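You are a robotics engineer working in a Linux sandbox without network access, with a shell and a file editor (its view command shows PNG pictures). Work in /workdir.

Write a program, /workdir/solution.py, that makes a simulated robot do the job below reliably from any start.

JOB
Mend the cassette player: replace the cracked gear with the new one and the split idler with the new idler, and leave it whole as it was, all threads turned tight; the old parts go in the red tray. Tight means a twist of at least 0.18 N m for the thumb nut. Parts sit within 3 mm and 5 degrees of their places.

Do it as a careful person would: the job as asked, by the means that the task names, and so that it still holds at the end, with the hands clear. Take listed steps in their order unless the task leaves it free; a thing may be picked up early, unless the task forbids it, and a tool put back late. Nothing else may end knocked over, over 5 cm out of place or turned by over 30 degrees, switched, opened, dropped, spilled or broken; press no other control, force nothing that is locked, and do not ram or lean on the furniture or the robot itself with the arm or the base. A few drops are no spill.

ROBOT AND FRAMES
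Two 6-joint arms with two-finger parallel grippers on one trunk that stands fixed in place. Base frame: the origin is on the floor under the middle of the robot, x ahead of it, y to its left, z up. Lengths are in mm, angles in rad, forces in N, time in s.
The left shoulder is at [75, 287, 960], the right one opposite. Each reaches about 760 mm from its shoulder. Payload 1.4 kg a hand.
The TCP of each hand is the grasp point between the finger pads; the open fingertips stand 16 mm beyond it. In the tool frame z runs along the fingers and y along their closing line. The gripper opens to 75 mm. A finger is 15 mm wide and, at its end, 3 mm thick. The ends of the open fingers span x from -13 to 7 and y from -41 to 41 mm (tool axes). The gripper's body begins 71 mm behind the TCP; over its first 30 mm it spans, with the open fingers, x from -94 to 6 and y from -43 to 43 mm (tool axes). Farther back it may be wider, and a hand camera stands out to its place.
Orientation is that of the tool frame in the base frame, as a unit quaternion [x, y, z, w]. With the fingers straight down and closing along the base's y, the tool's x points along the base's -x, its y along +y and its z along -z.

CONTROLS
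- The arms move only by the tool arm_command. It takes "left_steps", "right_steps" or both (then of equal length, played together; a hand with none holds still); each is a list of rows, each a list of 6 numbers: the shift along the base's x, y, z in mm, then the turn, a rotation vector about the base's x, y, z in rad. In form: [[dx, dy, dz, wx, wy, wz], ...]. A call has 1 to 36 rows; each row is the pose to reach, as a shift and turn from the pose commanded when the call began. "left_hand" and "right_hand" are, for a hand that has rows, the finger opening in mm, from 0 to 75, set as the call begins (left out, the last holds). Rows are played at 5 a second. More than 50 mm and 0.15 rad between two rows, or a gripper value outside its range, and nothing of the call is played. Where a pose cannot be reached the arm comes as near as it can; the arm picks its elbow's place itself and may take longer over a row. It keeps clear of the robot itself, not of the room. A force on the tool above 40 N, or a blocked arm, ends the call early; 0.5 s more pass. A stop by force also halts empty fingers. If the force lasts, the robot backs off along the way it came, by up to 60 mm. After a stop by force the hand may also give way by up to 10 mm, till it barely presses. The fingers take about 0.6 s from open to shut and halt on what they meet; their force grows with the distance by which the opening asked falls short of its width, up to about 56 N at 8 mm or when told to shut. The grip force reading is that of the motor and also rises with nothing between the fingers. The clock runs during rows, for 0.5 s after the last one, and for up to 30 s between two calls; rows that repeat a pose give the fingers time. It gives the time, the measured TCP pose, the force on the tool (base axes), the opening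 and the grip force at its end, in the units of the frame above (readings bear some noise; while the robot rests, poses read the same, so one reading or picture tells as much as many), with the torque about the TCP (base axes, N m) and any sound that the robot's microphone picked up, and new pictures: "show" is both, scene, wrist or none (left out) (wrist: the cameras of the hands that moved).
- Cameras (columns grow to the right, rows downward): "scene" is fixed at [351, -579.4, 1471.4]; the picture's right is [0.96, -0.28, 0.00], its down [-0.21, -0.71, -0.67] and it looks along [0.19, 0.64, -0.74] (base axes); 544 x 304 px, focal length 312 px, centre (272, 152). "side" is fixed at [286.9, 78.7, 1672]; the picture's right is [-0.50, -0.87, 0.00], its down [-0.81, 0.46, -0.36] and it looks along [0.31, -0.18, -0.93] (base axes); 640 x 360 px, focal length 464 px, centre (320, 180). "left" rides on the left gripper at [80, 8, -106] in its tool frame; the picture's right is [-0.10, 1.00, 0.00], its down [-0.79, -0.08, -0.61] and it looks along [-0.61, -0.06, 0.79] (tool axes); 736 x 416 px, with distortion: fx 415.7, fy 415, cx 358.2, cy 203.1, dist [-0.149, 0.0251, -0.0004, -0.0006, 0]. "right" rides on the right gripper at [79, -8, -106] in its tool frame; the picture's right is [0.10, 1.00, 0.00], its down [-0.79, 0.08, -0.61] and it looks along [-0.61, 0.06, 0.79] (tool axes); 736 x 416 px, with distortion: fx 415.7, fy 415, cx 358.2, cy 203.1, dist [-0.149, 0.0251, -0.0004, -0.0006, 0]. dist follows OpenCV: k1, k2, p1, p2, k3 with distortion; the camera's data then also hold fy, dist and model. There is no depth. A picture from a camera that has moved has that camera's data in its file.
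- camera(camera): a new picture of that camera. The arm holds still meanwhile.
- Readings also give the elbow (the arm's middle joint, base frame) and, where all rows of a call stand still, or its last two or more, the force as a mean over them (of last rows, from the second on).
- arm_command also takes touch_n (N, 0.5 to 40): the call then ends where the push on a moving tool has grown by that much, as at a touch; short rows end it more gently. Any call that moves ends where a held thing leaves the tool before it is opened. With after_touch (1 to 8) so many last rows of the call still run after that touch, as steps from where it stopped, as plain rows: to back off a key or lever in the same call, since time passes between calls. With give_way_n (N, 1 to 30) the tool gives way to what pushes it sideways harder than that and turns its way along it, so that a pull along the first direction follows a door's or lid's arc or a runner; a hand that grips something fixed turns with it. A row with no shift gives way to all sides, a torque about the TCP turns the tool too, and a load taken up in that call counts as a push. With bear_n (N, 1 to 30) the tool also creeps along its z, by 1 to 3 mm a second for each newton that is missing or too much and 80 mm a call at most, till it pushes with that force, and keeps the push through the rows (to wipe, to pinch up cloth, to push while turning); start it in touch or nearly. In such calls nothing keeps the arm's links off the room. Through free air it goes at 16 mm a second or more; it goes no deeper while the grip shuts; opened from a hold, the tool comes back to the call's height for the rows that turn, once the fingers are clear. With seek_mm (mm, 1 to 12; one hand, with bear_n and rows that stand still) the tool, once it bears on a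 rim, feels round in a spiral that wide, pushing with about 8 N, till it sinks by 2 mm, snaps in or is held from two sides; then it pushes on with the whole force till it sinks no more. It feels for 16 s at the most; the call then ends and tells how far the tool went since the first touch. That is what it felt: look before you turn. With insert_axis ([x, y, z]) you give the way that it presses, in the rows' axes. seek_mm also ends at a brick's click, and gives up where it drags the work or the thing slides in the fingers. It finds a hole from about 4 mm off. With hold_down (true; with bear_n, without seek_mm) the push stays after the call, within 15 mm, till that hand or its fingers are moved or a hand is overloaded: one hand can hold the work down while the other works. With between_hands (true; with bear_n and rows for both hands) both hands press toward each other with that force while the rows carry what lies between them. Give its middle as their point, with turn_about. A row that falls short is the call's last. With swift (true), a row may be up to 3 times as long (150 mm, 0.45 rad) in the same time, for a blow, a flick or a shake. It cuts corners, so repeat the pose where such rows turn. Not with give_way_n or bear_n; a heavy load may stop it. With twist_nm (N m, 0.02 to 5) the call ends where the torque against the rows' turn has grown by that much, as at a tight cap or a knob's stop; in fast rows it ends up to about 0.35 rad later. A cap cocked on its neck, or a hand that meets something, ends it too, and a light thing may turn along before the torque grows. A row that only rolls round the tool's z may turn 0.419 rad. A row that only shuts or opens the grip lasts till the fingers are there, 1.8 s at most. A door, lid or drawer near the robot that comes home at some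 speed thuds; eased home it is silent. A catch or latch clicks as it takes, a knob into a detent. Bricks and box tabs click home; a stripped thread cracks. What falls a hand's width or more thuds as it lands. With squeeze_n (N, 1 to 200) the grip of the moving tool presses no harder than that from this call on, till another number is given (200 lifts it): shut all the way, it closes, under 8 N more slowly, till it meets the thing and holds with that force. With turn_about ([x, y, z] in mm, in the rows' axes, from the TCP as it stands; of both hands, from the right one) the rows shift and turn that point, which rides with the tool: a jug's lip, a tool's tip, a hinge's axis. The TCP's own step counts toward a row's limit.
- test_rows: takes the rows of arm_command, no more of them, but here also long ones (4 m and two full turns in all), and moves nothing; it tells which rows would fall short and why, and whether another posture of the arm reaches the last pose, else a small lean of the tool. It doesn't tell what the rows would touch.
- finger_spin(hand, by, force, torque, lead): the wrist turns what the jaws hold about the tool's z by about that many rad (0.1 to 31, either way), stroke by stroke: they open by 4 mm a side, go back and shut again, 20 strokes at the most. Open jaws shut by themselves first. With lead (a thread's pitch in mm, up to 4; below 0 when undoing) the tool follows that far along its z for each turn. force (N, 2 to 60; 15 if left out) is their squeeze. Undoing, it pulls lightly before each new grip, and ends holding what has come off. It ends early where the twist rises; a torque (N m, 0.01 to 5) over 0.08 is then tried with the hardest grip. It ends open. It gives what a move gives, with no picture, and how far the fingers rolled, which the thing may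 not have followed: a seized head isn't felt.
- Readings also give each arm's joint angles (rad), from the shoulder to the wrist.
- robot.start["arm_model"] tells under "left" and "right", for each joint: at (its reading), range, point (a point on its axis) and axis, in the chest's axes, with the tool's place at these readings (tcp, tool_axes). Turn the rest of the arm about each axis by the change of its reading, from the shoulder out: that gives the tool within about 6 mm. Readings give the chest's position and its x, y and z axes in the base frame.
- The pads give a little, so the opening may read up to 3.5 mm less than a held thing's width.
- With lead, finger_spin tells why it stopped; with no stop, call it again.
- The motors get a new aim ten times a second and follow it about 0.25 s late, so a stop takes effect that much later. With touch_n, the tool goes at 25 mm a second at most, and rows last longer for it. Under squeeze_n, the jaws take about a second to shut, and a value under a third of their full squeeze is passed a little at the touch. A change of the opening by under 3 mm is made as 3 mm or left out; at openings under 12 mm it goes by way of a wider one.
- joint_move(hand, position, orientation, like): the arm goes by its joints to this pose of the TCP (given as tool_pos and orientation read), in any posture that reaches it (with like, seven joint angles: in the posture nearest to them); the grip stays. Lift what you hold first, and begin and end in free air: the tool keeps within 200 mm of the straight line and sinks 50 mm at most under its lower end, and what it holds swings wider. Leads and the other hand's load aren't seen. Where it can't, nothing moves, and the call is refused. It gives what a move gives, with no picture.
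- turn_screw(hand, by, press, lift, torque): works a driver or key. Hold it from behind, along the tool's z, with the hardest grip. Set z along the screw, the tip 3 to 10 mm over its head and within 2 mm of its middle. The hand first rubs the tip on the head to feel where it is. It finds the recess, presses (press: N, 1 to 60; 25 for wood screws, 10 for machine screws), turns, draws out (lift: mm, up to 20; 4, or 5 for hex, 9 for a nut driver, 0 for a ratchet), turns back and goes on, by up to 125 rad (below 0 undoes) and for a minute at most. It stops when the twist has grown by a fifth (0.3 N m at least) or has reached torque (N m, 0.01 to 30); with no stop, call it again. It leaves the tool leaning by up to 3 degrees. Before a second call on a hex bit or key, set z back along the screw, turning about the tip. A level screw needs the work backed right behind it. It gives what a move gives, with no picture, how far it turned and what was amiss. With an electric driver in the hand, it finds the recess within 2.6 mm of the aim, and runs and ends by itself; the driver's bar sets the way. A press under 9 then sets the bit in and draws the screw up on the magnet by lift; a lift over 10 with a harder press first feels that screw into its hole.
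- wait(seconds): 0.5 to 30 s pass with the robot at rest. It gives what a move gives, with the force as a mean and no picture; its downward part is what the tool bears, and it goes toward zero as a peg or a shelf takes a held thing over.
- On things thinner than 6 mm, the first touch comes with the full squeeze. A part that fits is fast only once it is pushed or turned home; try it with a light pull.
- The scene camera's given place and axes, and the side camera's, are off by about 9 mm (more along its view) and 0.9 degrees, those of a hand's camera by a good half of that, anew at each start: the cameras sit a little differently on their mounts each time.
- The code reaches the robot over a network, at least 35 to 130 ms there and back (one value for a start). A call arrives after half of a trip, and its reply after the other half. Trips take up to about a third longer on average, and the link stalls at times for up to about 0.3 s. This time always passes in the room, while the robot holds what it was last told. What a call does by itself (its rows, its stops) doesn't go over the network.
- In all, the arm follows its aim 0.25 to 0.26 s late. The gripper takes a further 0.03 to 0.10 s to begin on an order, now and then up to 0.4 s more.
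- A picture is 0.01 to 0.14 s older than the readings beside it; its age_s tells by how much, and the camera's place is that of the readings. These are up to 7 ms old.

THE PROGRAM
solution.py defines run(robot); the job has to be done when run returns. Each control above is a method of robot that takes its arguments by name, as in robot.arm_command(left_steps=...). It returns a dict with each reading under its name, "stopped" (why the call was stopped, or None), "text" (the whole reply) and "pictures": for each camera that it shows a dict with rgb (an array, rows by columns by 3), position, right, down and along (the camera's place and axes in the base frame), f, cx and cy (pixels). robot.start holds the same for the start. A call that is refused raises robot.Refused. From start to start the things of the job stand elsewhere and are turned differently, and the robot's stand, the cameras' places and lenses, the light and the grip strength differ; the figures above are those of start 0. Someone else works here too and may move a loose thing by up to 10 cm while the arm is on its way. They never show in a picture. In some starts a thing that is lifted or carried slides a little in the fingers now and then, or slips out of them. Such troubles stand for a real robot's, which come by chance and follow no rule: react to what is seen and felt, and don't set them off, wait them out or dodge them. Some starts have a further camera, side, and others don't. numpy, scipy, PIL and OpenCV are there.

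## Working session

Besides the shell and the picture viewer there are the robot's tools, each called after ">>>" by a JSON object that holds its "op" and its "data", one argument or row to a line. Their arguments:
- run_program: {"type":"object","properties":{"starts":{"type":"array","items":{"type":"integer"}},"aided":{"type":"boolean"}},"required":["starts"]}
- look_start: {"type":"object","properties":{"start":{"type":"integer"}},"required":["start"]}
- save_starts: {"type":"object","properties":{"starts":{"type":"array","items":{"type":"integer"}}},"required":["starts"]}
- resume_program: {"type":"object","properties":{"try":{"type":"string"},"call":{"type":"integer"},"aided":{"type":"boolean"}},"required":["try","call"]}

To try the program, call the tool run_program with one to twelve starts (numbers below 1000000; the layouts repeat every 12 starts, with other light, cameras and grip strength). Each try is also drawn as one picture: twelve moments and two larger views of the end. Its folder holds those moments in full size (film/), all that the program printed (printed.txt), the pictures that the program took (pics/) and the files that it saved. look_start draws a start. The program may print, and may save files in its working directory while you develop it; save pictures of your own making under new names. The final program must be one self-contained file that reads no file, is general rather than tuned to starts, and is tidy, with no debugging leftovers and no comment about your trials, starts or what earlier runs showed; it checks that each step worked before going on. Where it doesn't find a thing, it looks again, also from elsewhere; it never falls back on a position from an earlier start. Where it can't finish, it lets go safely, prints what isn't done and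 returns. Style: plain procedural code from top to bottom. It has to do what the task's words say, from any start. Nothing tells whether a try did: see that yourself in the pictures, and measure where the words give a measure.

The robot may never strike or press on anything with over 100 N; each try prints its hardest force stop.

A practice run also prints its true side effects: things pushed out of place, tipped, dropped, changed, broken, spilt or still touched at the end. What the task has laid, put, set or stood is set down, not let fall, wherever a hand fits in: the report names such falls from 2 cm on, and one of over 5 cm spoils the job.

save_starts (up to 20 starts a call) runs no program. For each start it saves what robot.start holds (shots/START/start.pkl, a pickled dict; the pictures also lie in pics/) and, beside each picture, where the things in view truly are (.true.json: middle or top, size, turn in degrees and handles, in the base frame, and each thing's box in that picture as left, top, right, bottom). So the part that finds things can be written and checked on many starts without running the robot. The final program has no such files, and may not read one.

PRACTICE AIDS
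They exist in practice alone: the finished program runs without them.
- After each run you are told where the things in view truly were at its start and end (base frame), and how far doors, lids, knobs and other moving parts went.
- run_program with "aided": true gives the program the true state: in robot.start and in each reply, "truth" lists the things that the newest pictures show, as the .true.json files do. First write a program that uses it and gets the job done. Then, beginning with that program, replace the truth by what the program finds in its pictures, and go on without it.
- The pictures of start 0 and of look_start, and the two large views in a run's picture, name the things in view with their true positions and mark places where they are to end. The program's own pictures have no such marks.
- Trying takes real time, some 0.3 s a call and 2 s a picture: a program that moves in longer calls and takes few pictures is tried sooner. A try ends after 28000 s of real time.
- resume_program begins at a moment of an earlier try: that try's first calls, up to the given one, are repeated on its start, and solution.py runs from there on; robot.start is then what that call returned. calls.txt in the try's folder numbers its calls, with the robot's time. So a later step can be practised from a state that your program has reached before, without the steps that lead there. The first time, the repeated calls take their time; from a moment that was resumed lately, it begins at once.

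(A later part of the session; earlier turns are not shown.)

```bash
cd /workdir; wc -l src2/*.py; cat src2/a.py
```

```text
  534 src2/a.py
  566 src2/b.py
  623 src2/c.py
  102 src2/dev.py
   48 src2/x_drop.py
   21 src2/x_edge.py
   15 src2/x_flip.py
   11 src2/x_seek.py
   10 src2/x_shift.py
   38 src2/x_tight.py
   25 src2/x_torque.py
    5 src2/x_two.py
 1998 total
"""Mend the cassette player: swap its gear and idler, close it up tight and put the old parts in the red tray.

Lengths are in mm and angles in rad, and a pose is a 4 x 4 matrix. The arms read their own poses only roughly, so each
arm first calibrates itself on the player, and every grasp and insertion is aimed with the hand camera by fitting the
outlines of the things to the picture. A step that meets a surprise frees the hand, looks again and starts over.
"""
from types import SimpleNamespace

import cv2
import numpy as np
from scipy.ndimage import gaussian_filter1d
from scipy.optimize import least_squares
from scipy.spatial import cKDTree
from scipy.spatial.transform import Rotation

TABLE = 740.0                 # height of the table top
CLEAR = TABLE + 118           # the TCP travels at this height or above
PLATE = 32.0                  # height of the player's deck plate over the table
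CASE = (-160, 90, -70, 70)    # the player's case about the reel's axis: x from, to, y from, to
KEYS = (-72, 70, -88, -70)    # its row of keys
BODY = (-160, 90, -88, 70)    # both together
MOTOR = (-39, 46.8, 46)       # the top of its motor
TRAYS = {'red': (160, 130, 25), 'blue': (240, 170, 12)}
JOINTS = [0, 1, 3, 4, 5, 6]   # the joints that move, among the seven readings
FLEX = 1.5                    # how far the arm bends under a light touch
THREAD = 6.0                  # how far a thumb nut runs on its stud
LOW = 1.9                     # a thumb nut that seems no farther up than this may be on its seat
REACH = 452                   # farthest from the shoulder that an upright hand can swing round a thumb nut
TIGHT = 0.34                  # twist for the thumb nuts in N m, well over the 0.18 that is asked
TIPPING = (-.66, .82)         # least and greatest pitch of a hand whose fingertips are on the table
FULL = 200                    # squeeze_n that leaves the grip unlimited

# Colour of a thing against its surroundings, as a direction in RGB; ANY takes every contrast.
ANY, LIGHT, DARK = (0, 0, 0), (.58, .58, .58), (-.58, -.58, -.58)
BRASS, BLUE, GREEN, STEEL = (.9, .3, -1.2), (-1., -.2, 1.2), (-1., 1.2, -.6), (-.4, .2, 1.2)

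# How far a thing may be from where it is expected: along x, y, z and about them.
ROUGHLY = (15, 15, 15, .07, .07, .07)
LYING = (6, 6, 1.5, .004, .004, .08)
LEANING = (8, 8, 8, .2, .2, .08)
FLAT = (4, 4, .1, .003, .003, .05)
PINNED = (.4, .4, 4, .01, .01, .01)
IN_HAND = (2, 2, 1.5, .02, .02, .03)

# Outline of a finger in the tool frame, with y counted from its pad.
FINGER = np.array([[-31.5, .6, -18.4], [-5.2, -.05, 14.6], [5.6, .35, 16],
                   [6.75, 2.6, 15.2], [6.8, 7.4, -12], [6.9, 12.6, -24.9]])


class Surprise(Exception):
    """The 'part', its 'lie', the 'player', the 'tray' or the 'way' is not as expected; the step can be tried again."""


class Trouble(Exception):
    """The job cannot go on."""


# ---------------------------------------------------------------- poses

inv = np.linalg.inv


def frame(place=(0, 0, 0), turn=(0, 0, 0)):
    T = np.eye(4)
    T[:3, :3] = cv2.Rodrigues(np.array(turn, float))[0]
    T[:3, 3] = place
    return T


def put(T, points):
    return np.asarray(points, float) @ T[:3, :3].T + T[:3, 3]


def gap(A, B):
    """Shift and turn, in the outer axes, that lead from pose A to pose B."""
    return np.r_[B[:3, 3] - A[:3, 3], Rotation.from_matrix(B[:3, :3] @ A[:3, :3].T).as_rotvec()]


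def shifted(T, move):
    return frame(T[:3, 3] + move[:3], move[3:]) @ frame(-T[:3, 3]) @ T


def blend(A, B, share):
    return shifted(A, gap(A, B) * share)


def raised(T, by):
    return frame([0, 0, by]) @ T


def spun(T, angle):
    return T @ frame(turn=[0, 0, angle])


def heading(T):
    return np.arctan2(T[1, 0], T[0, 0])


def level(T, height=TABLE):
    return frame([*T[:2, 3], height], [0, 0, heading(T)])


def apart(A, B):
    """About how far the rim of the player moves between two poses."""
    move = gap(A, B)
    return np.linalg.norm(move[:2]) + 150 * abs(move[5])


def down(place, yaw, pitch=0.0):
    """Tool pose with the fingers down, their tips tilted by pitch toward the direction yaw."""
    return frame(place, [0, 0, yaw]) @ frame(turn=[0, -pitch, 0]) @ np.diag([-1., 1, -1, 1])


def at_height(xy, z):
    return np.c_[xy, np.broadcast_to(z, len(xy))]


# ---------------------------------------------------------------- shapes of the things

def drum(x, y, radius, z0, z1, tint=None, count=None):
    """Upright cylinder, as points on its outline with their outward normals; without a tint it only hides things."""
    angles = np.linspace(0, 2 * np.pi, count or int(10 + 2.5 * radius), endpoint=False)
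    out = np.c_[np.cos(angles), np.sin(angles)]
    return dict(xy=[x, y] + radius * out, out=out, z0=z0, z1=z1, tint=tint)


def face(x, radius, z, tint, count=None):
    """Round patch or hole on top of a part."""
    return drum(x, 0, radius, z + .02, z + .02, tint, count)


def slab(x0, x1, y0, y1, z0, z1, tint=None):
    corners = np.array([[x0, y0], [x1, y0], [x1, y1], [x0, y1], [x0, y0]], float)
    xy, out = [], []
    for a, b in zip(corners, corners[1:]):
        length = np.linalg.norm(b - a)
        way, count = (b - a) / length, int(2 + length / 3)
        xy.append(np.linspace(a + way, b - way, count))
        out.append(np.tile([way[1], -way[0]], (count, 1)))
    return dict(xy=np.vstack(xy), out=np.vstack(out), z0=z0, z1=z1, tint=tint)


def wheel(radius, x0, x1, height, tint):
    """Cylinder that lies along x, as the points of its two rims."""
    rim = drum(0, height, radius, 0, 0)['xy']
    return dict(rims=np.vstack([np.insert(rim, 0, x, 1) for x in (x0, x1)]), z1=height + radius, tint=tint)


def moved(solids, T):
    return [dict(s, xy=s['xy'] @ T[:2, :2].T + T[:2, 3], out=s['out'] @ T[:2, :2].T,
                 z0=s['z0'] + T[2, 3], z1=s['z1'] + T[2, 3]) for s in solids]


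def box_rim(T, box, z=0.0):
    return put(T, at_height(slab(*box, 0, 0)['xy'][::2], z))


def box_distance(T, box, points):
    """Distance on the table from a box at pose T; below zero inside it."""
    xy = put(inv(T), at_height(np.atleast_2d(points)[:, :2], TABLE))[:, :2]
    beyond = np.maximum(np.array(box)[::2] - xy, xy - np.array(box)[1::2])
    return np.linalg.norm(np.maximum(beyond, 0), axis=1) + np.minimum(beyond.max(1), 0)


def new_part(name, solids, size, grip, seat, pin, along=0.0, threaded=False, fitted=True):
    """A part is size wide and is gripped with the fingertips grip over its foot, along from its middle.

    It belongs at seat in the player, over a pin whose top is at height pin. It is either fitted (a nut: up over its
    seat), or in a hand, or it lies at place; it is astray from when it was lost until it is laid down again.
    """
    return SimpleNamespace(name=name, solids=solids, size=size, grip=grip, seat=frame(seat), pin=pin, along=along,
                           round=not along, threaded=threaded, fitted=fitted, lie='upright', up=0.0, place=None,
                           astray=False, wrong=[])


def shape_nut(nut, lie):
    """Give a thumb nut the shape and the grip that it has when it lies that way."""
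    bore = face(0, 3.05, 14, DARK, 10)
    nut.lie, nut.round = lie, lie != 'on edge'
    nut.solids, nut.grip = {'upright': ([drum(0, 0, 12.6, 4, 14, BRASS), bore], 6.5),
                            'neck up': ([drum(0, 0, 12.6, 0, 10, BRASS), drum(0, 0, 7, 10, 14, ANY), bore], 1),
                            'on edge': ([wheel(12.6, -5, 5, 12.6, BRASS), wheel(7, -9, -5, 12.6, BRASS)], 7)}[lie]
    return nut


def describe_player(job):
    job.deck = [slab(-153.9, 83.7, -63.5, 63.4, 31.9, 31.9, LIGHT), slab(-150.8, -70.9, 12.1, 60, 31.9, 32.8, GREEN),
                drum(-118.8, -26, 30.9, 31.9, 36.1, DARK), drum(*MOTOR[:2], 13.6, PLATE, MOTOR[2])]
    job.deck += [drum(x, y, 2.3, 31.9, 33.2, STEEL) for x, y in ((76.2, -57), (-75.2, -56.9), (76, 57.8))]
    job.deck += [drum(x, 0, 5.8, 31.9, 53, BRASS) for x in (-65, 65)]
    bar = [slab(-78, 78, -11, 11, 0, 8, ANY), face(-65, 3.7, 8, ANY), face(0, 3.1, 8, ANY), face(65, 3.7, 8, ANY)]
    bore = face(0, 2.55, 8.9, DARK, 16)
    gear = [drum(0, 0, 21.2, 0, 8.8), face(0, 21.2, 8.8, ANY), bore]
    idler = [drum(0, 0, 17.35, 0, 8.8, DARK), face(0, 12.05, 8.8, BRASS), bore]
    gear_seat, idler_seat = (-24, -22, 32.8), (20.5, 20.4, 33)
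    job.nuts = [shape_nut(new_part(name, [], 25, 0, (x, 0, 61), 70.5, threaded=True), 'upright')
                for name, x in (('outer thumb nut', 65), ('inner thumb nut', -65))]
    job.bar = new_part('bridge bar', bar, 22, 1.5, (0, 0, 53), 70.5, along=14)
    job.reel = new_part('reel wheel', [drum(0, 0, 25.1, 10.5, 18.2, BLUE)], 50, 11, (0, 0, 33), 60)
    job.old = [new_part('cracked gear', [drum(0, 0, 21, 0, 8.7, BRASS)], 42, 1, gear_seat, 44.5),
               new_part('split idler', [drum(0, 0, 17.35, 0, 8.8, ANY), idler[1]], 35, 1, idler_seat, 44.5)]
    job.new = [new_part('new gear', gear, 42, 1, gear_seat, 44.5, fitted=False),
               new_part('new idler', idler, 35, 1, idler_seat, 44.5, fitted=False)]
    job.parts = job.nuts + [job.bar, job.reel] + job.old + job.new


def player_solids(job):
    return job.deck + [s for p in job.parts if p.fitted for s in moved(p.solids, raised(p.seat, p.up))]


def pose_of(arm, part):
    return arm.player @ raised(part.seat, part.up) if part.fitted else part.place


def spine(part, T):
    """Points on top of a part such that discs of its width about them cover it."""
    return put(T, [[x, 0, part.solids[0]['z1']] for x in (np.linspace(-68, 68, 9) if part.along else [0])])


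def other_parts(job, part):
    return [p for p in job.parts if p is not part and (p.fitted or p.place is not None)]


# ---------------------------------------------------------------- fitting outlines to a picture

def project(pic, points):
    """Pixels of points given in the camera's frame."""
    depth = np.maximum(points[..., 2], 1.0)
    x, y = points[..., 0] / depth, points[..., 1] / depth
    k1, k2, p1, p2, k3 = pic.get('dist', np.zeros(5))
    r2 = x * x + y * y
    gain = 1 + r2 * (k1 + r2 * (k2 + r2 * k3))
    u = x * gain + 2 * p1 * x * y + p2 * (r2 + 2 * x * x)
    v = y * gain + 2 * p2 * x * y + p1 * (r2 + 2 * y * y)
    return np.stack([pic['f'] * u + pic['cx'], pic.get('fy', pic['f']) * v + pic['cy']], -1)


def paint(image, pixels, value, margin=7):
    hull = cv2.convexHull(np.clip(pixels, -3000, 3000).astype(np.int32))
    cv2.fillConvexPoly(image, hull, value)
    cv2.polylines(image, [hull], True, value, margin)


def outline(pic, T, solid):
    rims = solid['rims'] if 'rims' in solid else np.vstack([at_height(solid['xy'], solid[z]) for z in ('z0', 'z1')])
    return project(pic, put(T, rims))


def contour(pic, T, solid):
    """Points and tangents of the line that bounds a solid as the camera sees it."""
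    if 'rims' not in solid:
        near = ((inv(T)[:2, 3] - solid['xy']) * solid['out']).sum(1) > 0
        heights = np.where(near, solid['z0'], solid['z1'])
        return np.c_[at_height(solid['xy'], heights), at_height(solid['out'][:, ::-1] * [-1, 1], 0)]
    hull = cv2.convexHull(outline(pic, T, solid).astype(np.float32), clockwise=True, returnPoints=False)
    loop = solid['rims'][np.append(hull, hull[0])]
    run = np.r_[0, np.cumsum(np.linalg.norm(np.diff(loop, axis=0), axis=1))]
    points = np.transpose([np.interp(np.arange(0, run[-1], 2), run, values) for values in loop.T])
    return np.c_[points, np.gradient(points, 2, axis=0)]


def edges(pic, T, solids, hidden):
    """Rows of point, tangent and tint for the outline points of solids at pose T that the camera can see."""
    top = np.full(hidden.shape, -1e4, np.float32)
    rows = []
    for s in sorted(solids, key=lambda s: s['z1']):
        paint(top, outline(pic, T, s), float(s['z1']))
        if s['tint'] is not None:
            line = contour(pic, T, s)
            rows.append(np.c_[line, np.tile([*s['tint'], s['z1']], (len(line), 1))])
    top[hidden] = 1e4
    rows = np.vstack(rows)
    pixels = project(pic, put(T, rows[:, :3]))
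    inside = (pixels > 4).all(1) & (pixels < np.array(top.shape[::-1]) - 5).all(1)
    rows, (u, v) = rows[inside], pixels[inside].astype(int).T
    return rows[top[v, u] <= rows[:, 9] + .01]


def edge_hits(image, pixels, normals, tints, reach, span):
    """Offsets along each normal at which the colour steps the right way, and how much each of them counts."""
    offsets = np.arange(-reach, reach + .01, .5)
    profile = 0
    for aside in np.linspace(-span, span, 5):
        line = (pixels + aside * normals[:, ::-1] * [1, -1])[:, None] + offsets[:, None] * normals[:, None]
        profile += cv2.remap(image, line.astype(np.float32), None, cv2.INTER_LINEAR, None, cv2.BORDER_REPLICATE) / 5
    slope = 2 * gaussian_filter1d(profile, 2.0, axis=1, order=1)
    step = np.where(tints[:, None].any(2), -(slope * tints[:, None]).sum(2), np.linalg.norm(slope, axis=2))
    step /= gaussian_filter1d(profile.mean(2), 4.0, axis=1) + 25
    before, here, after = step[:, :-2], step[:, 1:-1], step[:, 2:]
    peak = (here > before) & (here >= after) & (here > .012)
    fine = (before - after) / np.minimum(2 * (before - 2 * here + after), -1e-9)
    return offsets[1:-1] + .5 * np.clip(fine, -1, 1), peak * np.minimum(here / .06, 1) ** 2


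def fit(pic, guess, edges_at, spread, reach, span=1.5):
    """Move a pose in the camera's frame until its edges lie on those of the picture, searching reach pixels wide.

    Gives the pose, the share of edge points that found an edge, and the information matrix.
    """
    image = pic['rgb'].astype(np.float32)
    prior = np.diag(1 / np.square(spread))
    x = np.zeros(6)
    while True:
        T = guess @ frame(x[:3], x[3:])
        rows = edges_at(T)
        if len(rows) < 8:
            return T, 0.0, prior
        pixels = project(pic, put(T, rows[:, :3]))
        along = project(pic, put(T, rows[:, :3] + .1 * rows[:, 3:6])) - pixels
        normals = along[:, ::-1] * [-1, 1] / np.linalg.norm(along, axis=1, keepdims=True)
        nudged = [project(pic, put(guess @ frame(y[:3], y[3:]), rows[:, :3])) for y in x + 1e-4 * np.eye(6)]
        J = ((nudged - pixels) * normals).sum(2).T / 1e-4
        offsets, strength = edge_hits(image, pixels, normals, rows[:, 6:9], reach + 3, span)
        change = np.zeros(6)
        for sigma in np.geomspace(reach / 2, max(reach / 6, .6), 8):
            votes = strength * np.exp(-.5 * ((offsets - (J @ change)[:, None]) / sigma) ** 2)
            total = votes.sum(1)
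            aim, weight = (votes * offsets).sum(1) / (total + 1e-9), total / (total + .15)
            information = J.T @ (J * weight[:, None]) / (2 * sigma) ** 2
            change = np.linalg.solve(information + prior, J.T @ (weight * aim) / (2 * sigma) ** 2 - prior @ x)
        x = x + change
        if reach <= 3:
            DEV.dbg = pic, pixels + normals * aim[:, None], weight  # dev
            return guess @ frame(x[:3], x[3:]), weight.mean(), information
        reach = max(3, reach / 2)


def fit_solids(view, solids, guess, spread, reach, span=1.5):
    """As fit, for solids that are expected at a pose in the room."""
    T, quality, information = fit(view.pic, inv(view.cam) @ guess,
                                  lambda T: edges(view.pic, T, solids, view.hidden), spread, reach, span)
    return view.cam @ T, quality, information


def fit_part(view, part, guess, spread, reaches, doubt=.15):
    """Best pose and quality for a part; a fit that ignores its colours counts less by doubt."""
    plain = [dict(s, tint=s['tint'] and ANY) for s in part.solids]
    fits = []
    for reach in reaches:
        for solids, less in ((part.solids, 0), (plain, doubt)):
            T, quality, _ = fit_solids(view, solids, guess, spread, reach, 3)
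            fits.append((T, quality - less))
            DEV.fits.append((quality - less, DEV.dbg, gap(guess, T)))  # dev
    DEV.best(part.name)  # dev
    return max(fits, key=lambda f: f[1])


def fit_loose(view, part, guess, spread, reaches=(10, 30)):
    """As fit_part, but a part that is astray may also lean on something."""
    if part.fitted or not part.astray:
        return fit_part(view, part, guess, spread, reaches)
    fits = [fit_part(view, part, level(guess, guess[2, 3]), spread, reaches)]
    if part.lie != 'on edge':
        T, quality = fit_part(view, part, guess, LEANING, reaches)
        if T[2, 2] > .75 and -12 < T[2, 3] - guess[2, 3] < 25 and T[2, 3] > TABLE - 3:
            fits.append((T, quality - .08))
    return max(fits, key=lambda f: f[1])


def without(view, T, solids, margin=7):
    """The view without what solids at pose T hide."""
    mask = view.hidden.astype(np.uint8)
    for solid in solids:
        paint(mask, outline(view.pic, inv(view.cam) @ T, solid), 1, margin)
    return SimpleNamespace(pic=view.pic, cam=view.cam, hidden=mask > 0)


def finger_edges(opening):
    rows = []
    for side in (1, -1):
        corners = (FINGER + [0, opening / 2, 0]) * [1, side, 1]
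        for a, b, count in zip(corners, corners[1:], (14, 5, 3, 12, 8)):
            way = (a - b) * side / np.linalg.norm(b - a)
            rows.append(np.c_[a + np.linspace(.12, .88, count)[:, None] * (b - a), np.tile([*way, *DARK], (count, 1))])
    return np.vstack(rows)


def finger_mask(pic, mount, opening):
    mask = np.zeros(pic['rgb'].shape[:2], np.uint8)
    root = np.array([FINGER[0], FINGER[4], [7, 0, -12], [7, 28, -58], [7, 30, -72], [-70, 0, -72], [7, 0, -72]])
    pieces = [(piece + [0, opening / 2, 0]) * [1, side, 1] for piece in (FINGER[:5], root) for side in (1, -1)]
    for piece in pieces + [[[7, y, z] for y in np.linspace(-70, 70, 9) for z in (-59, -90)]]:
        paint(mask, project(pic, put(inv(mount), piece)), 1)
    return mask > 0


# ---------------------------------------------------------------- finding things in a picture

def top_view(view, centre, half, grain):
    """A level patch about centre as seen from above: its colours, where it is visible, and its points."""
    x, y = np.meshgrid(*(np.arange(-h, h + .01, grain) for h in half))
    points = np.stack([x, y, 0 * x], -1) + centre
    ahead = put(inv(view.cam), points)
    pixels = project(view.pic, ahead).astype(np.float32)
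    seen = (cv2.remap((~view.hidden).astype(np.uint8), pixels, None, cv2.INTER_NEAREST) > 0) & (ahead[..., 2] > 20)
    blur = max(.3, .4 * grain * view.pic['f'] / np.linalg.norm(view.cam[:3, 3] - centre))
    smooth = cv2.GaussianBlur(view.pic['rgb'].astype(np.float32), (0, 0), blur)
    return cv2.remap(smooth, pixels, None, cv2.INTER_LINEAR, None, cv2.BORDER_REPLICATE), seen, points


def mosaic(views, centre, half, slant=9.0):
    """Median of the top views, each used only where its camera looks down steeply enough."""
    layers = []
    for view in views:
        rgb, seen, points = top_view(view, np.array(centre, float), half, 3.0)
        seen &= np.linalg.norm(points[..., :2] - view.cam[:2, 3], axis=2) < slant * (view.cam[2, 3] - centre[2])
        layers.append(np.ma.array(rgb, mask=np.repeat(~seen[..., None], 3, 2)))
    return np.ma.median(np.ma.stack(layers), 0).filled(0), points


def hues(rgb):
    """Redness, blueness and brightness, little changed by the strength of the light."""
    r, g, b = np.moveaxis(np.asarray(rgb, np.float32), -1, 0)
    total = r + g + b + 30
    return np.stack([(r - g) / total, (b - (r + g) / 2) / total, .15 * np.log(total)], -1)


def coloured(rgb, name):
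    r, g, b = np.moveaxis(rgb / (rgb.sum(-1, keepdims=True) + 30), -1, 0)
    return {'red': (r - g > .17) & (g - b < .06),
            'brass': (r - b > .17) & (g - b > .11) & (r - g > -.01) & (r - g < .15),
            'blue': (b - r > .11) & (b - g > .06),
            'green': (g - r > .07) & (g - b > .01)}[name]


def patches(mask, points):
    """The connected areas of a mask as points on the table, largest first."""
    mask = cv2.morphologyEx(mask.astype(np.uint8), cv2.MORPH_OPEN, np.ones((3, 3), np.uint8))
    count, labels = cv2.connectedComponents(mask)
    return sorted((points[labels == k][:, :2] for k in range(1, count)), key=len, reverse=True)


def rectangle(points):
    centre, sides, angle = cv2.minAreaRect(points.astype(np.float32))
    return frame([*centre, TABLE], [0, 0, np.radians(angle + 90 * (sides[1] > sides[0]))]), np.sort(sides)[::-1]


def peaks(score, count, radius):
    found = []
    for _ in range(count):
        _, best, _, pixel = cv2.minMaxLoc(score)
        found.append((best, pixel))
        cv2.circle(score, pixel, radius, -1, -1)
    return found


def spot_player(view, centre):
    """Rough poses for the player, best first, from matching a coloured sketch of it at every turn."""
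    grain, limit = 4.0, np.float32([.08, .1, 9])
    x, y = np.meshgrid(np.arange(-174, 105, grain), np.arange(-99, 85, grain))
    sketch = np.tile(np.float32([50, 100, 80]), x.shape + (1,))
    for x0, x1, y0, y1, colour in ((*CASE, (55, 55, 60)), (-154, 84, -63, 63, (130, 127, 108)),
                                   (-151, -71, 12, 60, (45, 105, 55)), (-72, -49, -88, -70, (170, 60, 60)),
                                   (-47, 70, -88, -70, (180, 180, 180))):
        sketch[(x > x0) & (x < x1) & (y > y0) & (y < y1)] = colour
    for x0, y0, radius, colour in ((-119, -26, 31, (60, 60, 65)), (-24, -22, 21, (170, 140, 70)),
                                   (0, 0, 25, (100, 110, 135))):
        sketch[np.hypot(x - x0, y - y0) < radius] = colour
    sketch = cv2.GaussianBlur(np.clip(hues(sketch), -limit, limit), (0, 0), 1.0)
    rgb, seen, _ = top_view(view, centre, (440, 440), grain)
    scene = np.clip(hues(rgb), -limit, limit)
    scene[~seen] = scene[seen].mean(0) if seen.any() else 0
    middle = (len(scene) - 1) / 2
    found, poses = [], []
    for degrees in range(0, 360, 4):
        turned = cv2.warpAffine(scene, cv2.getRotationMatrix2D((middle, middle), degrees, 1), scene.shape[:2],
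                                borderMode=cv2.BORDER_REPLICATE)
        for score, pixel in peaks(cv2.matchTemplate(turned, sketch, cv2.TM_CCOEFF_NORMED), 3, 12):
            origin = (np.array(pixel) - middle) * grain - [x[0, 0], y[0, 0]]
            found.append((score, frame(centre, [0, 0, np.radians(degrees)]) @ frame([*origin, -PLATE])))
    for _, T in sorted(found, key=lambda f: -f[0]):
        if len(poses) < 8 and all(apart(T, other) > 55 for other in poses):
            poses.append(T)
    return poses


def spot_part(view, part, centre, half):
    """Rough poses for a part that lies flat at the height of centre, from matching the directions of its edges."""
    grain = 1.5
    rgb, seen, points = top_view(view, np.add(centre, [0, 0, part.solids[0]['z1']]), (half, half), grain)
    smooth = cv2.GaussianBlur(np.log(rgb + 25), (0, 0), 1.0)
    slope = np.gradient(smooth, axis=1) + 1j * np.gradient(smooth, axis=0)
    field = (slope ** 2).sum(2) / ((np.abs(slope) ** 2).sum(2) + .003) * seen
    found = []
    for yaw in np.arange(0, np.pi, .05) if part.along else [0]:
        rims = moved([s for s in part.solids if np.ptp(s['xy']) > 10], frame(turn=[0, 0, yaw]))
        cells = np.round(np.vstack([s['xy'] for s in rims]) / grain).astype(int)
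        normals = np.vstack([s['out'] for s in rims]) @ [1, 1j]
        reach = np.abs(cells).max()
        kernel = np.zeros((2 * reach + 1,) * 2, complex)
        np.add.at(kernel, (cells[:, 1] + reach, cells[:, 0] + reach), normals ** 2 / len(normals))
        score = sum(cv2.filter2D(f(field).astype(np.float32), -1, f(kernel), borderType=cv2.BORDER_CONSTANT)
                    for f in (np.real, np.imag))
        found += [(best, frame([*points[v, u, :2], centre[2]], [0, 0, yaw])) for best, (u, v) in peaks(score, 5, 8)]
    return [T for score, T in sorted(found, key=lambda f: -f[0]) if score > .3]


def shows_holes(view, T):
    """Whether dark holes show where a bridge bar at pose T has them, which tells it from other straight edges."""
    count = 0
    for hole in put(T, [[x, 0, 8] for x in (-65, 0, 65)]):
        rgb, seen, points = top_view(view, hole, (9, 9), 1.0)
        light, radius = rgb.sum(2), np.linalg.norm(points - hole, axis=2)
        ring, middle = light[np.abs(radius - 7.5) < 1], light[radius < 4]
        count += seen.all() and np.percentile(ring, 10) > 1.4 * np.percentile(middle, 25)
    return count >= 2


def spot_brass(view, player, centre, half):
    """Rough poses for brass things of a thumb nut's size at the height of centre, apart from the player's works."""
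    view = without(view, player, [slab(-76, 76, -44, 14, PLATE, 72)])
    rgb, seen, points = top_view(view, np.add(centre, [0, 0, 9]), (half, half), 1.5)
    return [frame([*patch.mean(0), centre[2]]) for patch in patches(coloured(rgb, 'brass') & seen, points)
            if 110 < len(patch) < 450 and np.ptp(patch, axis=0).max() < 45]


def spot_tray(views, name):
    """The tray of that colour, or None."""
    length, breadth, height = TRAYS[name]
    for slant in (1.0, 1.4):
        rgb, points = mosaic(views, [450, 0, TABLE + height], (360, 600), slant)
        for patch in patches(coloured(rgb, name), points)[:3]:
            T, sides = rectangle(patch)
            log('tray', name, slant, T[:2, 3], sides)  # dev
            if np.abs(sides - [length, breadth]).max() < 17:
                return SimpleNamespace(pose=T, box=np.array([-length, length, -breadth, breadth]) / 2, height=height)
    return None


def red_under(view, part, place):
    """Whether the red tray's floor shows at and around place."""
    rgb, seen, _ = top_view(view, place[:3, 3], (part.size / 2 + 8,) * 2, 2.0)
    log('   red', coloured(rgb, 'red')[seen].sum(), seen.sum(), seen.size)  # dev
    return coloured(rgb, 'red')[seen].sum() >= .6 * seen.sum()
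```

```bash
cd /workdir; cat src2/b.py
```

```text
# ---------------------------------------------------------------- the arms

def read_tool(arm):
    reply = arm.job.reply
    return frame(reply[arm.side + '_tool_pos'], Rotation.from_quat(reply[arm.side + '_orientation']).as_rotvec())


def joints(arm):
    return np.array(arm.job.reply[arm.side + '_joint angles'])[JOINTS]


def width(arm):
    return arm.job.reply[arm.side + '_grip_width']


def new_arm(job, side):
    """An arm's model and state.

    span keeps the elbow bent and the wrist off its stops; fix corrects the six joint readings, the shoulder's pose and
    the tool's pose; mount is the camera's pose on the tool; player is the player's pose as this arm last saw it; goal
    is the commanded pose; held is the pose of the part in the hand, in the tool frame.
    """
    model = job.reply['arm_model'][side]
    axes, points, zero, span = (np.array(model[key], float)[JOINTS] for key in ('axis', 'point', 'at', 'range'))
    span[2, 0], span[3] = .55, .97 * span[3]
    arm = SimpleNamespace(job=job, side=side, axes=axes / np.linalg.norm(axes, axis=1, keepdims=True), points=points,
                          zero=zero, span=span, chest=frame(job.reply['chest position']),
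                          tool=frame(model['tcp'], Rotation.from_matrix(np.transpose(model['tool_axes'])).as_rotvec()),
                          fix=np.zeros(18), player=None, shut=False, part=None, held=None, out=True)
    arm.goal = read_tool(arm)
    pic = job.reply['pictures'][side]
    axes = np.array([pic['right'], pic['down'], pic['along']]).T
    given = inv(arm.goal) @ frame(pic['position'], Rotation.from_matrix(axes).as_rotvec())
    T, quality, _ = fit(pic, inv(given), lambda T: finger_edges(width(arm)), (5, 5, 7, .006, .006, .006), 40)
    log('mount %.2f' % quality)  # dev
    arm.mount = inv(T) if quality > .3 else given
    return arm


def forward(arm, q):
    """Tool pose and Jacobian of the arm's model at joint angles q."""
    T, ways, places = arm.chest, [], []
    for axis, point, angle in zip(arm.axes, arm.points, q - arm.zero):
        ways.append(T[:3, :3] @ axis)
        places.append(put(T, point))
        link = frame(turn=axis * angle)
        link[:3, 3] = point - link[:3, :3] @ point
        T = T @ link
    T = T @ arm.tool
    return T, np.c_[np.cross(ways, T[:3, 3] - places), ways].T


def corrected(arm, q, fix):
    return frame(fix[6:9], fix[9:12]) @ forward(arm, q + fix[:6])[0] @ frame(fix[12:15], fix[15:])


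def tool_pose(arm):
    """Where the tool truly is."""
    q = joints(arm)
    return corrected(arm, q, arm.fix) @ inv(forward(arm, q)[0]) @ read_tool(arm)


def joint_step(J, miss, damping):
    scale = np.repeat([1, 200], 3)
    J = J * scale[:, None]
    return J.T @ np.linalg.solve(J @ J.T + damping * np.eye(6), miss * scale)


def solve(arm, T, q=None):
    """Joint readings that truly bring the tool nearest to T, searched for from q on, and by how much they miss it."""
    goal = inv(frame(arm.fix[6:9], arm.fix[9:12])) @ T @ inv(frame(arm.fix[12:15], arm.fix[15:]))
    if q is None:
        q = np.array([np.arctan2(*(goal[1::-1, 3] - arm.points[0, 1::-1])) * arm.axes[0, 2], .7, 1.3, 1.1, 1.57, 0])
    for _ in range(40):
        q = np.clip(q, *arm.span.T)
        here, J = forward(arm, q + arm.fix[:6])
        miss = gap(here, goal)
        step = joint_step(J, miss, 9)
        step = joint_step(J * np.where(step > 0, q < arm.span[:, 1], q > arm.span[:, 0]), miss, 9)
        if np.abs(step).max() < 2e-4:
            break
        q = q + step * min(1, .6 / np.abs(step).max())
    return np.clip(q, *arm.span.T), np.linalg.norm(miss * np.repeat([1, 200], 3))


def shoulder(arm):
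    return put(frame(arm.fix[6:9], arm.fix[9:12]), [*arm.points[0, :2], TABLE + 100])[:2]


def bearing(arm, T):
    return np.arctan2(*(T[:2, 3] - shoulder(arm))[::-1])


def distance(arm, T):
    return np.linalg.norm(T[:2, 3] - shoulder(arm))


def nearest_arm(job, T):
    return min(job.arms, key=lambda arm: distance(arm, T))


def holders(job, part):
    return [arm for arm in job.arms if arm.part is part]


def reach_cost(arm, T):
    """Above zero where the arm falls short of T, is nearly stretched, or has its wrist near a stop."""
    q, miss = solve(arm, T)
    return miss + 30 * (max(0, .75 - q[2]) + max(0, abs(q[3]) - 1.4) + max(0, abs(q[5]) - 1.85))


# ---------------------------------------------------------------- moving

def play(arm, rows, opening=None, **options):
    """Play rows and keep track of the commanded pose. A lost part or a stop that was not asked for is a surprise."""
    job, rows = arm.job, np.array(rows, float)
    if opening is not None:
        options[arm.side + '_hand'], arm.shut = float(opening), opening == 0
    try:
        job.reply = job.robot.arm_command(**{arm.side + '_steps': np.round(rows, 5).tolist()}, **options)
    except job.robot.Refused as refusal:
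        log('REFUSED', refusal)  # dev
        raise Surprise('way') from refusal
    DEV.said()  # dev
    stopped = job.reply['stopped']
    if stopped or 'out of reach' in job.reply['text'] or 'now the measured' in job.reply['text']:
        arm.goal = read_tool(arm)
    else:
        arm.goal = shifted(arm.goal, rows[-1])
    if arm.part and width(arm) < arm.part.size - 6:
        raise Surprise('part')
    if stopped and not ('twist_nm' in options and 'torque' in stopped):
        raise Surprise('way')
    return job.reply


def lead(arm):
    """How far the command lies ahead of the tool; beyond the joints' friction it tells of a push."""
    return gap(read_tool(arm), arm.goal)


def straight(move, count):
    return np.arange(1, count + 1)[:, None] / count * move


def glide(arm, T, pace=20.0, gain=1.0):
    """Go straight toward T, by pace mm a row."""
    q = joints(arm)
    miss = (gap(tool_pose(arm), T).reshape(2, 3) @ frame(turn=arm.fix[9:12])[:3, :3]).ravel()
    truly, as_read = forward(arm, q + arm.fix[:6])[1], forward(arm, q)[1]
    move = gain * (miss + (as_read - truly) @ joint_step(truly, miss, 25))
    count = np.ceil(max(np.linalg.norm(move[:3]) / pace, np.linalg.norm(move[3:]) / .1))
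    play(arm, straight(move, int(np.clip(count, 1, 36))))


def sweep(arm, poses, **options):
    """Follow a path of poses that begins where the tool is."""
    q, path = joints(arm), []
    for T in poses:
        q = solve(arm, T, q)[0]
        path.append(forward(arm, q)[0] @ inv(corrected(arm, q, arm.fix)) @ T)
    return play(arm, [gap(path[0], T) for T in path[1:]], **options)


def travel(arm, T, opening=None):
    """Go to T through free air by turning the joints evenly."""
    start, end = joints(arm), solve(arm, T)[0]
    legs = int(np.abs(end - start).max() / 1.8) + 1
    for stop in np.linspace(start, end, legs + 1)[1:]:
        for count in range(1, 37):
            path = [forward(arm, q)[0] for q in np.linspace(joints(arm), stop, count + 1)]
            rows = np.array([gap(path[0], pose) for pose in path])
            steps = np.diff(rows, axis=0)
            if np.linalg.norm(steps[:, :3], axis=1).max() < 35 and np.linalg.norm(steps[:, 3:], axis=1).max() < .14:
                break
        play(arm, rows[1:], opening)
    if np.linalg.norm(lead(arm)[:3]) > 14: log('BIG LEAD', lead(arm) * DEG)  # dev


def settle(arm, T, within, tries=6, points=((0, 0, 16),)):
    """Correct for the soft joints until points of the tool frame are where T puts them, or the hand is held up."""
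    for _ in range(tries):
        here = tool_pose(arm)
        miss = put(T, points) - put(here, points)
        if lead(arm)[2] < -14 or np.linalg.norm(lead(arm)[:2]) > 20:
            log('SETTLE blocked', lead(arm))  # dev
            return
        if (np.linalg.norm(miss[:, :2], axis=1).max() < within and abs(miss[:, 2].mean()) < max(2, 1.5 * within)
                and np.linalg.norm(gap(here, T)[3:]) < .025):
            return
        glide(arm, T, gain=.7)


def touch_down(arm, T, depth):
    """Step down over T until the hand stops following; False if it gets depth below T without a touch."""
    stalls = 0
    while (height := tool_pose(arm)[2, 3]) > T[2, 3] - depth:
        glide(arm, raised(blend(tool_pose(arm), raised(T, height - T[2, 3]), .5), -4), 2.1)
        stalls = stalls + 1 if height - tool_pose(arm)[2, 3] < 1.2 else 0
        DEV.steps.append('%.1f/%.0f' % (height - tool_pose(arm)[2, 3], lead(arm)[2]))  # dev
        if stalls > 1 and lead(arm)[2] < -10.5:
            DEV.flush()  # dev
            return True
    DEV.flush()  # dev
    return False


def relax(arm, upward=1.0):
    """Take the command back to where the tool is, so that it pushes no more."""
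    move = [0, 0, upward, 0, 0, 0] - lead(arm)
    play(arm, straight(move, int(max(np.linalg.norm(move[:3]) / 6, np.linalg.norm(move[3:]) / .1)) + 1))


def high(T):
    return raised(T, max(CLEAR - T[2, 3], 15))


def rise(arm):
    """Go up to the travelling height, as straight as the arm can."""
    glide(arm, corrected(arm, solve(arm, high(tool_pose(arm)), joints(arm))[0], arm.fix), 12)


def fingers(arm, opening, **options):
    play(arm, np.zeros((1, 6)), opening, **options)


def home(arm):
    if arm.out:
        travel(arm, down([290, 1.15 * arm.points[0, 1], 960], 0), 0)
    arm.out = False


def use(arm):
    """Only one arm at a time is out over the table."""
    for other in arm.job.arms:
        if other is not arm:
            home(other)
    arm.out = True
    arm.job.busy = arm


# ---------------------------------------------------------------- looking

def snap(arm):
    """A view: the hand camera's picture, its true pose, and the pixels that the fingers hide."""
    pic = play(arm, np.zeros((2, 6)), show='wrist')['pictures'][arm.side]
    DEV.keep(arm, pic)  # dev
    return SimpleNamespace(pic=pic, cam=tool_pose(arm) @ arm.mount, hidden=finger_mask(pic, arm.mount, width(arm)))


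def past_load(arm, view):
    return without(view, tool_pose(arm) @ arm.held, arm.part.solids, 15) if arm.part else view


def look_at(arm, target, turn, pitch, away):
    """View of a point from about that far away, with the hand turned and tilted so against the arm's direction."""
    use(arm)
    way = bearing(arm, frame(target))
    options = []
    for lean in np.arange(0, .65, .08):
        T = frame(turn=lean * np.array([np.sin(way), -np.cos(way), 0])) @ down((0, 0, 0), way + turn, pitch)
        cam = T @ arm.mount
        ray = cam[:3, :3] @ [0, -.18, 1]
        far = max(away, (target[2] - cam[2, 3] - CLEAR - 45 * bool(arm.part)) / ray[2])
        options.append(frame(target - cam[:3, 3] - far * ray) @ T)
    travel(arm, min(options, key=lambda T: max(reach_cost(arm, T), .5)), 0)
    return past_load(arm, snap(arm))


def see_player(arm, view):
    view, solids = past_load(arm, view), player_solids(arm.job)
    T, quality, _ = fit_solids(view, solids, arm.player, (4, 4, 3, .01, .01, .02), 12)
    if quality < .6:
        other, better, _ = fit_solids(view, solids, arm.player, (12, 12, 4, .02, .02, .06), 40)
        if better > quality + .03:
            T, quality = other, better
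    DEV.draw('player %.2f' % quality)  # dev
    log('   look %.2f' % quality, gap(arm.player, T) * DEG)  # dev
    if quality < .42:
        raise Surprise('player')
    arm.player = T


def look(arm):
    """A view of the player from close by, which also corrects where this arm has it."""
    view = snap(arm)
    see_player(arm, view)
    return view


def see_part(view, part, guess, spread, reaches=(10, 30)):
    T, quality = fit_loose(view, part, guess, spread, reaches)
    if quality < .42:
        part.wrong.append(spine(part, guess).mean(0))
        raise Surprise('part')
    return T


def see_lie(view, nut):
    """Note how a loose nut lies; it is a surprise if that is not as was thought."""
    def best(lie, yaws, bonus=0.0):
        fits = [fit_loose(view, shape_nut(nut, lie), spun(nut.place, yaw), LYING) for yaw in yaws]
        T, quality = max(fits, key=lambda f: f[1])
        return quality + bonus, lie, T

    thought = nut.lie
    options = [best('upright', [0]), best('neck up', [0], .12)]
    if options[0][0] < .77:
        options.append(best('on edge', np.arange(12) * np.pi / 6, .05))
    quality, lie, T = max(options, key=lambda option: option[0])
    log('   lie', [(o[1], '%.2f' % o[0]) for o in options])  # dev
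    if quality < .55:
        shape_nut(nut, thought).wrong.append(spine(nut, nut.place).mean(0))
        raise Surprise('part')
    shape_nut(nut, lie).place = T
    if lie != thought:
        raise Surprise('lie')


def see_held(arm, view):
    T, quality = fit_part(view, arm.part, tool_pose(arm) @ arm.held, IN_HAND, (6, 16), 0)
    if quality > .45:
        arm.held = inv(tool_pose(arm)) @ T


def sits(arm, part):
    """Look whether the part sits on its pin or stud, and note how far up a nut is."""
    view = look(arm)
    seat = arm.player @ part.seat
    T, quality = fit_part(view, part, raised(seat, part.up), PINNED, (6, 14))
    x, y, up = (inv(seat) @ T)[:3, 3]
    part.fitted = quality > .5 and np.hypot(x, y) < 2 and -3 < up < 3 + THREAD * part.threaded
    part.up = np.clip(up, 0, THREAD) if part.fitted and part.threaded else 0.0
    log('   sits', part.fitted, '%.2f up %.1f' % (quality, up))  # dev
    return part.fitted


# ---------------------------------------------------------------- calibration and the map of the table

def find_player(arm):
    """Pose of the player and its information matrix, searching from several places."""
    job = arm.job
    places = [np.array([480, y, TABLE + PLATE]) for y in (-40, 80, -140)]
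    if job.player is not None:
        places.insert(0, put(job.player, [-35, 0, PLATE]))
    for turn in (0, .6, -.6):
        for place in places:
            view = look_at(arm, place, turn, .1, 330)
            for guess in spot_player(view, place):
                T, quality, information = fit_solids(view, player_solids(job), guess, ROUGHLY, 24)
                DEV.draw('find player %.2f' % quality)  # dev
                log('find player %.2f' % quality)  # dev
                if quality > .55:
                    return T, information
    raise Trouble('the cassette player was not found')


def place_player(job, T):
    job.player = level(T)
    for arm in job.arms:
        arm.player = job.player


def on_tool(arm, T):
    """Joint readings and the pose T as seen from the tool, which stay true when the calibration changes."""
    return joints(arm), inv(corrected(arm, joints(arm), arm.fix)) @ T


def calibrate(arm, sightings):
    """Choose the arm's corrections so that all its sightings put the player in one place."""
    prior = np.repeat([.05, .05, 25, .03, 1.5, .01], 3)
    noise = np.diag(np.square([1, 1, .7, .003, .003, .003]))
    floor = np.diag(np.repeat([.01, 100], 3))
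    roots = [np.linalg.cholesky(inv(inv(information + floor) + noise)).T for _, _, information in sightings]

    def misses(fix):
        errors = [gap(np.eye(4), inv(corrected(arm, q, fix) @ seen) @ arm.job.player) for q, seen, _ in sightings]
        return np.concatenate([root @ error for root, error in zip(roots, errors)] + [fix / prior])

    arm.fix = least_squares(misses, arm.fix, x_scale=prior, max_nfev=12).x
    DEV.res = np.linalg.norm(misses(arm.fix)[:-18].reshape(-1, 6), axis=1)  # dev


def survey(arm):
    """Calibrate the arm on views of the player from all round, then view its side of the table; gives the views."""
    job = arm.job
    T, information = find_player(arm)
    if job.player is None:
        place_player(job, T)
    sightings, views = [(*on_tool(arm, T), information)], []
    calibrate(arm, sightings)
    for turn, pitch, away in ((0, .4, 230), (.9, 0, 300), (1.5, 0, 220), (0, 0, 220), (-.9, 0, 300), (-1.5, 0, 220)):
        view = look_at(arm, put(job.player, [-25, 0, 45]), turn, pitch, away)
        views.append((view, *on_tool(arm, view.cam)))
        T, quality, information = fit_solids(view, player_solids(job), job.player, ROUGHLY, 24)
        DEV.draw('survey %.2f' % quality)  # dev
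        log('survey %.2f/%.0f' % (quality, np.linalg.norm(gap(job.player, T)[:3])))  # dev
        if quality > .45:
            sightings.append((*on_tool(arm, T), information))
            calibrate(arm, sightings)
    log('fix', DEV.res, np.degrees(arm.fix[:6]), arm.fix[6:9], np.degrees(arm.fix[9:12]))  # dev
    if len(sightings) < 5:
        raise Surprise('player')
    for view, q, cam in views:
        view.cam = corrected(arm, q, arm.fix) @ cam
    side = np.sign(arm.points[0, 1])
    return [view for view, _, _ in views] + [look_at(arm, np.array([470, y * side, TABLE]), turn * side, -.1, 380)
                                             for y, turn in ((200, 0), (330, 0), (330, .8), (330, -.8))]


def find_tray(job, name, arm=None):
    """Look for a tray where it was last seen, then all over the table; an arm that is given does all the looking."""
    places = [job.trays[name].pose[:2, 3]] if name in job.trays else []
    for place in places + [(x, y) for y in (-300, -120, 120, 300) for x in (420, 560)]:
        target = np.array([*place, TABLE])
        views = [look_at(arm or nearest_arm(job, frame(target)), target, turn, -.1, 380) for turn in (0, .8, -.8)]
        if tray := spot_tray(views, name):
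            return tray
    raise Trouble(f'the {name} tray was not found')


def map_table(job, views):
    """Note the trays, the near edge of the green mat, and everything else that lies about."""
    for name in TRAYS:
        job.trays[name] = spot_tray(views, name) or find_tray(job, name)
    rgb, points = mosaic(views, (450, 0, TABLE), (360, 600))
    green = coloured(rgb, 'green')
    if not (mats := patches(green, points)):
        raise Trouble('no free place on the table was found')
    job.mat = rectangle(mats[0])[0]
    turn = (heading(job.mat) + np.pi / 4) % (np.pi / 2) - np.pi / 4
    job.inward = np.array([np.cos(turn), np.sin(turn)])
    job.edge = np.percentile(mats[0] @ job.inward, .3)
    bare = (np.abs(hues(rgb)[..., :2]).max(-1) < .11) & (rgb.sum(-1) > np.median(rgb[green].sum(-1)))
    clutter = np.vstack([patch for patch in patches(~green & ~bare, points) if len(patch) > 60])[::3]
    beyond = [box_distance(tray.pose, tray.box, clutter) - 35 for tray in job.trays.values()]
    beyond += [box_distance(job.player, BODY, clutter) - 50, inland(job, clutter) - 5]
    job.clutter = np.vstack([clutter[np.min(beyond, 0) > 0], [[1e4, 0]]])


def inland(job, points):
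    return points[:, :2] @ job.inward - job.edge


def elbow_room(job, points):
    """Distance from the trays and from the things that are no part of the job."""
    return np.min([cKDTree(job.clutter).query(points[:, :2])[0]]
                  + [box_distance(tray.pose, tray.box, points) for tray in job.trays.values()], 0)


def support(job, T):
    """Height of what a part would lie on there."""
    boxes = [(job.player, CASE, PLATE), (job.player, KEYS, 26)] + [(t.pose, t.box, 4) for t in job.trays.values()]
    return TABLE + next((height for pose, box, height in boxes if box_distance(pose, box, T[:2, 3])[0] < 0), 0)


def lies_flat(job, part):
    """Whether a loose part lies flat on the table or in a tray."""
    return support(job, part.place) < TABLE + 10 and part.place[2, 3] < TABLE + 10 and part.place[2, 2] > .99


def room_at(job, part, points, tray=None):
    """Room that is left around a part if it is laid at each of the points, on the table or in a tray."""
    others = [p for p in other_parts(job, part) if not p.fitted]
    limits = [cKDTree(spine(p, p.place)[:, :2]).query(points)[0] - p.size / 2 for p in others]
    if tray:
        limits += [-box_distance(tray.pose, tray.box, points) - 8]
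    else:
        limits += [elbow_room(job, points), box_distance(job.player, BODY, points), inland(job, points) + 5,
                   450 - np.linalg.norm(points - job.mat[:2, 3], axis=1)]
    return np.min(limits, 0) - part.size / 2


def table_grid(step):
    return np.mgrid[220:700:step, -600:600:step].reshape(2, -1).T.astype(float)


def free_spot(job, part, arms, tray=None):
    """A pose for the part, on the table or in a tray, with room around it and in easy reach of those arms."""
    spots = table_grid(6)
    far = np.array([np.linalg.norm(spots - shoulder(arm), axis=1) for arm in arms])
    effort = (np.maximum(0, far - 430) ** 2 / 200 + np.maximum(0, 300 - far) / 2).sum(0)
    effort += .05 * np.linalg.norm(spots - job.player[:2, 3], axis=1)
    spots, effort = spots[far.max(0) < 640], effort[far.max(0) < 640]
    options = []
    for yaw in np.arange(0, np.pi, np.pi / 8) if part.along else [0]:
        ends = spine(part, frame(turn=[0, 0, yaw]))[::2, :2]
        room = np.min([room_at(job, part, spots + end, tray) for end in ends], 0)
        cost = effort * (.3 if tray else 1) + np.maximum(0, 35 - room) ** 2 / 15 + 30 * np.maximum(0, 7 - room)
        options.append((cost.min(), frame([*spots[cost.argmin()], TABLE + (4 if tray else 0)], [0, 0, yaw])))
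        DEV.room[cost.min()] = room[cost.argmin()]  # dev
    DEV.spot(part, arms, *min(options, key=lambda option: option[0]))  # dev
    return min(options, key=lambda option: option[0])[1]


def work_place(job):
    """The nearest free pose of the player at which upright hands reach all its works."""
    def farthest(T):
        outer, inner = (T @ nut.seat for nut in job.nuts)
        return max(distance(job.right, outer), distance(job.right, T), min(distance(arm, inner) for arm in job.arms))

    def off_mat(T):
        return -inland(job, put(T, [[x, y, 0] for x in CASE[:2] for y in CASE[2:]])).min()

    def cost(T):
        move = gap(start, T)
        effort = np.linalg.norm(move[:2]) + 110 * abs(move[5])
        return effort + 6 * max(0, farthest(T) - REACH) + 2.5 * max(0, off_mat(T) - 10)

    def room(T):
        return elbow_room(job, box_rim(T, BODY)).min()

    start = job.player
    if farthest(start) < REACH + 9:
        return start
    options = [frame([x, y, 0]) @ spun(start, turn)
               for x in range(-220, 30, 10) for y in range(-150, 60, 10) for turn in np.arange(-.9, .91, .1)]
    least = min(12, room(start) - 2)
    for T in sorted(options, key=cost):
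        if off_mat(T) < 45 and room(T) > 12 and all(room(blend(start, T, share)) > least for share in (.3, .6)):
            log('work place', farthest(start), farthest(T), off_mat(T), room(T))  # dev
            return T
    return start


def pick_out(job, views, part, centre):
    """Pose of a loose part near centre, or None; other things and places that deceived thrice don't count."""
    def distinct(view, T):
        if part.along:
            return np.median(box_distance(job.player, KEYS, spine(part, T))) > 10
        rays = np.array(known + part.wrong[:-2]) - view.cam[:3, 3]
        aside = np.cross(rays / np.linalg.norm(rays, axis=1, keepdims=True), spine(part, T)[0] - view.cam[:3, 3])
        return np.linalg.norm(aside, axis=1).min() > 14

    def possible(view, poses):
        return [level(T, support(job, T)) for T in poses if abs(support(job, T) - T[2, 3]) < 10 and distinct(view, T)]

    known = [spine(p, job.player @ p.seat if p.fitted else p.place)[0] for p in other_parts(job, part) if not p.along]
    known.append(put(job.player, MOTOR))
    found = [(None, .58)]
    for view in views:
        for place in ([*centre[:2], TABLE + 2], [*centre[:2], TABLE + PLATE - 1]):
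            fits = [fit_loose(view, part, T, (4, 4, 2, .004, .004, .05), (6, 14))
                    for T in possible(view, spot_part(view, part, place, 180))[:6]]
            found += [(T, quality) for T, quality in fits if (shows_holes if part.along else distinct)(view, T)]
            if part.threaded:
                found += [(T, .62) for T in possible(view, spot_brass(view, job.player, place, 220))
                          if np.linalg.norm(job.clutter - T[:2, 3], axis=1).min() > 15]
    log('pick out', part.name, [('%.2f' % q, T[:3, 3]) for T, q in sorted(found[1:], key=lambda f: -f[1])[:3]])  # dev
    return max(found, key=lambda f: f[1])[0]


def search(job, part, last):
    """Look for a loose part about the pose that it last had, then farther off."""
    part.astray = True
    if part.threaded:
        shape_nut(part, 'upright')
    for shift in ((0, 0), (-110, 0), (110, 0), (0, 200), (0, -200), (150, 200), (150, -200), (0, 400), (0, -400)):
        target = np.array([*(last[:2, 3] + shift), TABLE])
        for turn in (0, .9, -.9):
            T = pick_out(job, [look_at(nearest_arm(job, frame(target)), target, turn, -.1, 340)], part, target)
            if T is not None:
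                return T if np.cos(heading(T) - heading(last)) > 0 else spun(T, np.pi)
    raise Trouble(f'the {part.name} was not found')
```

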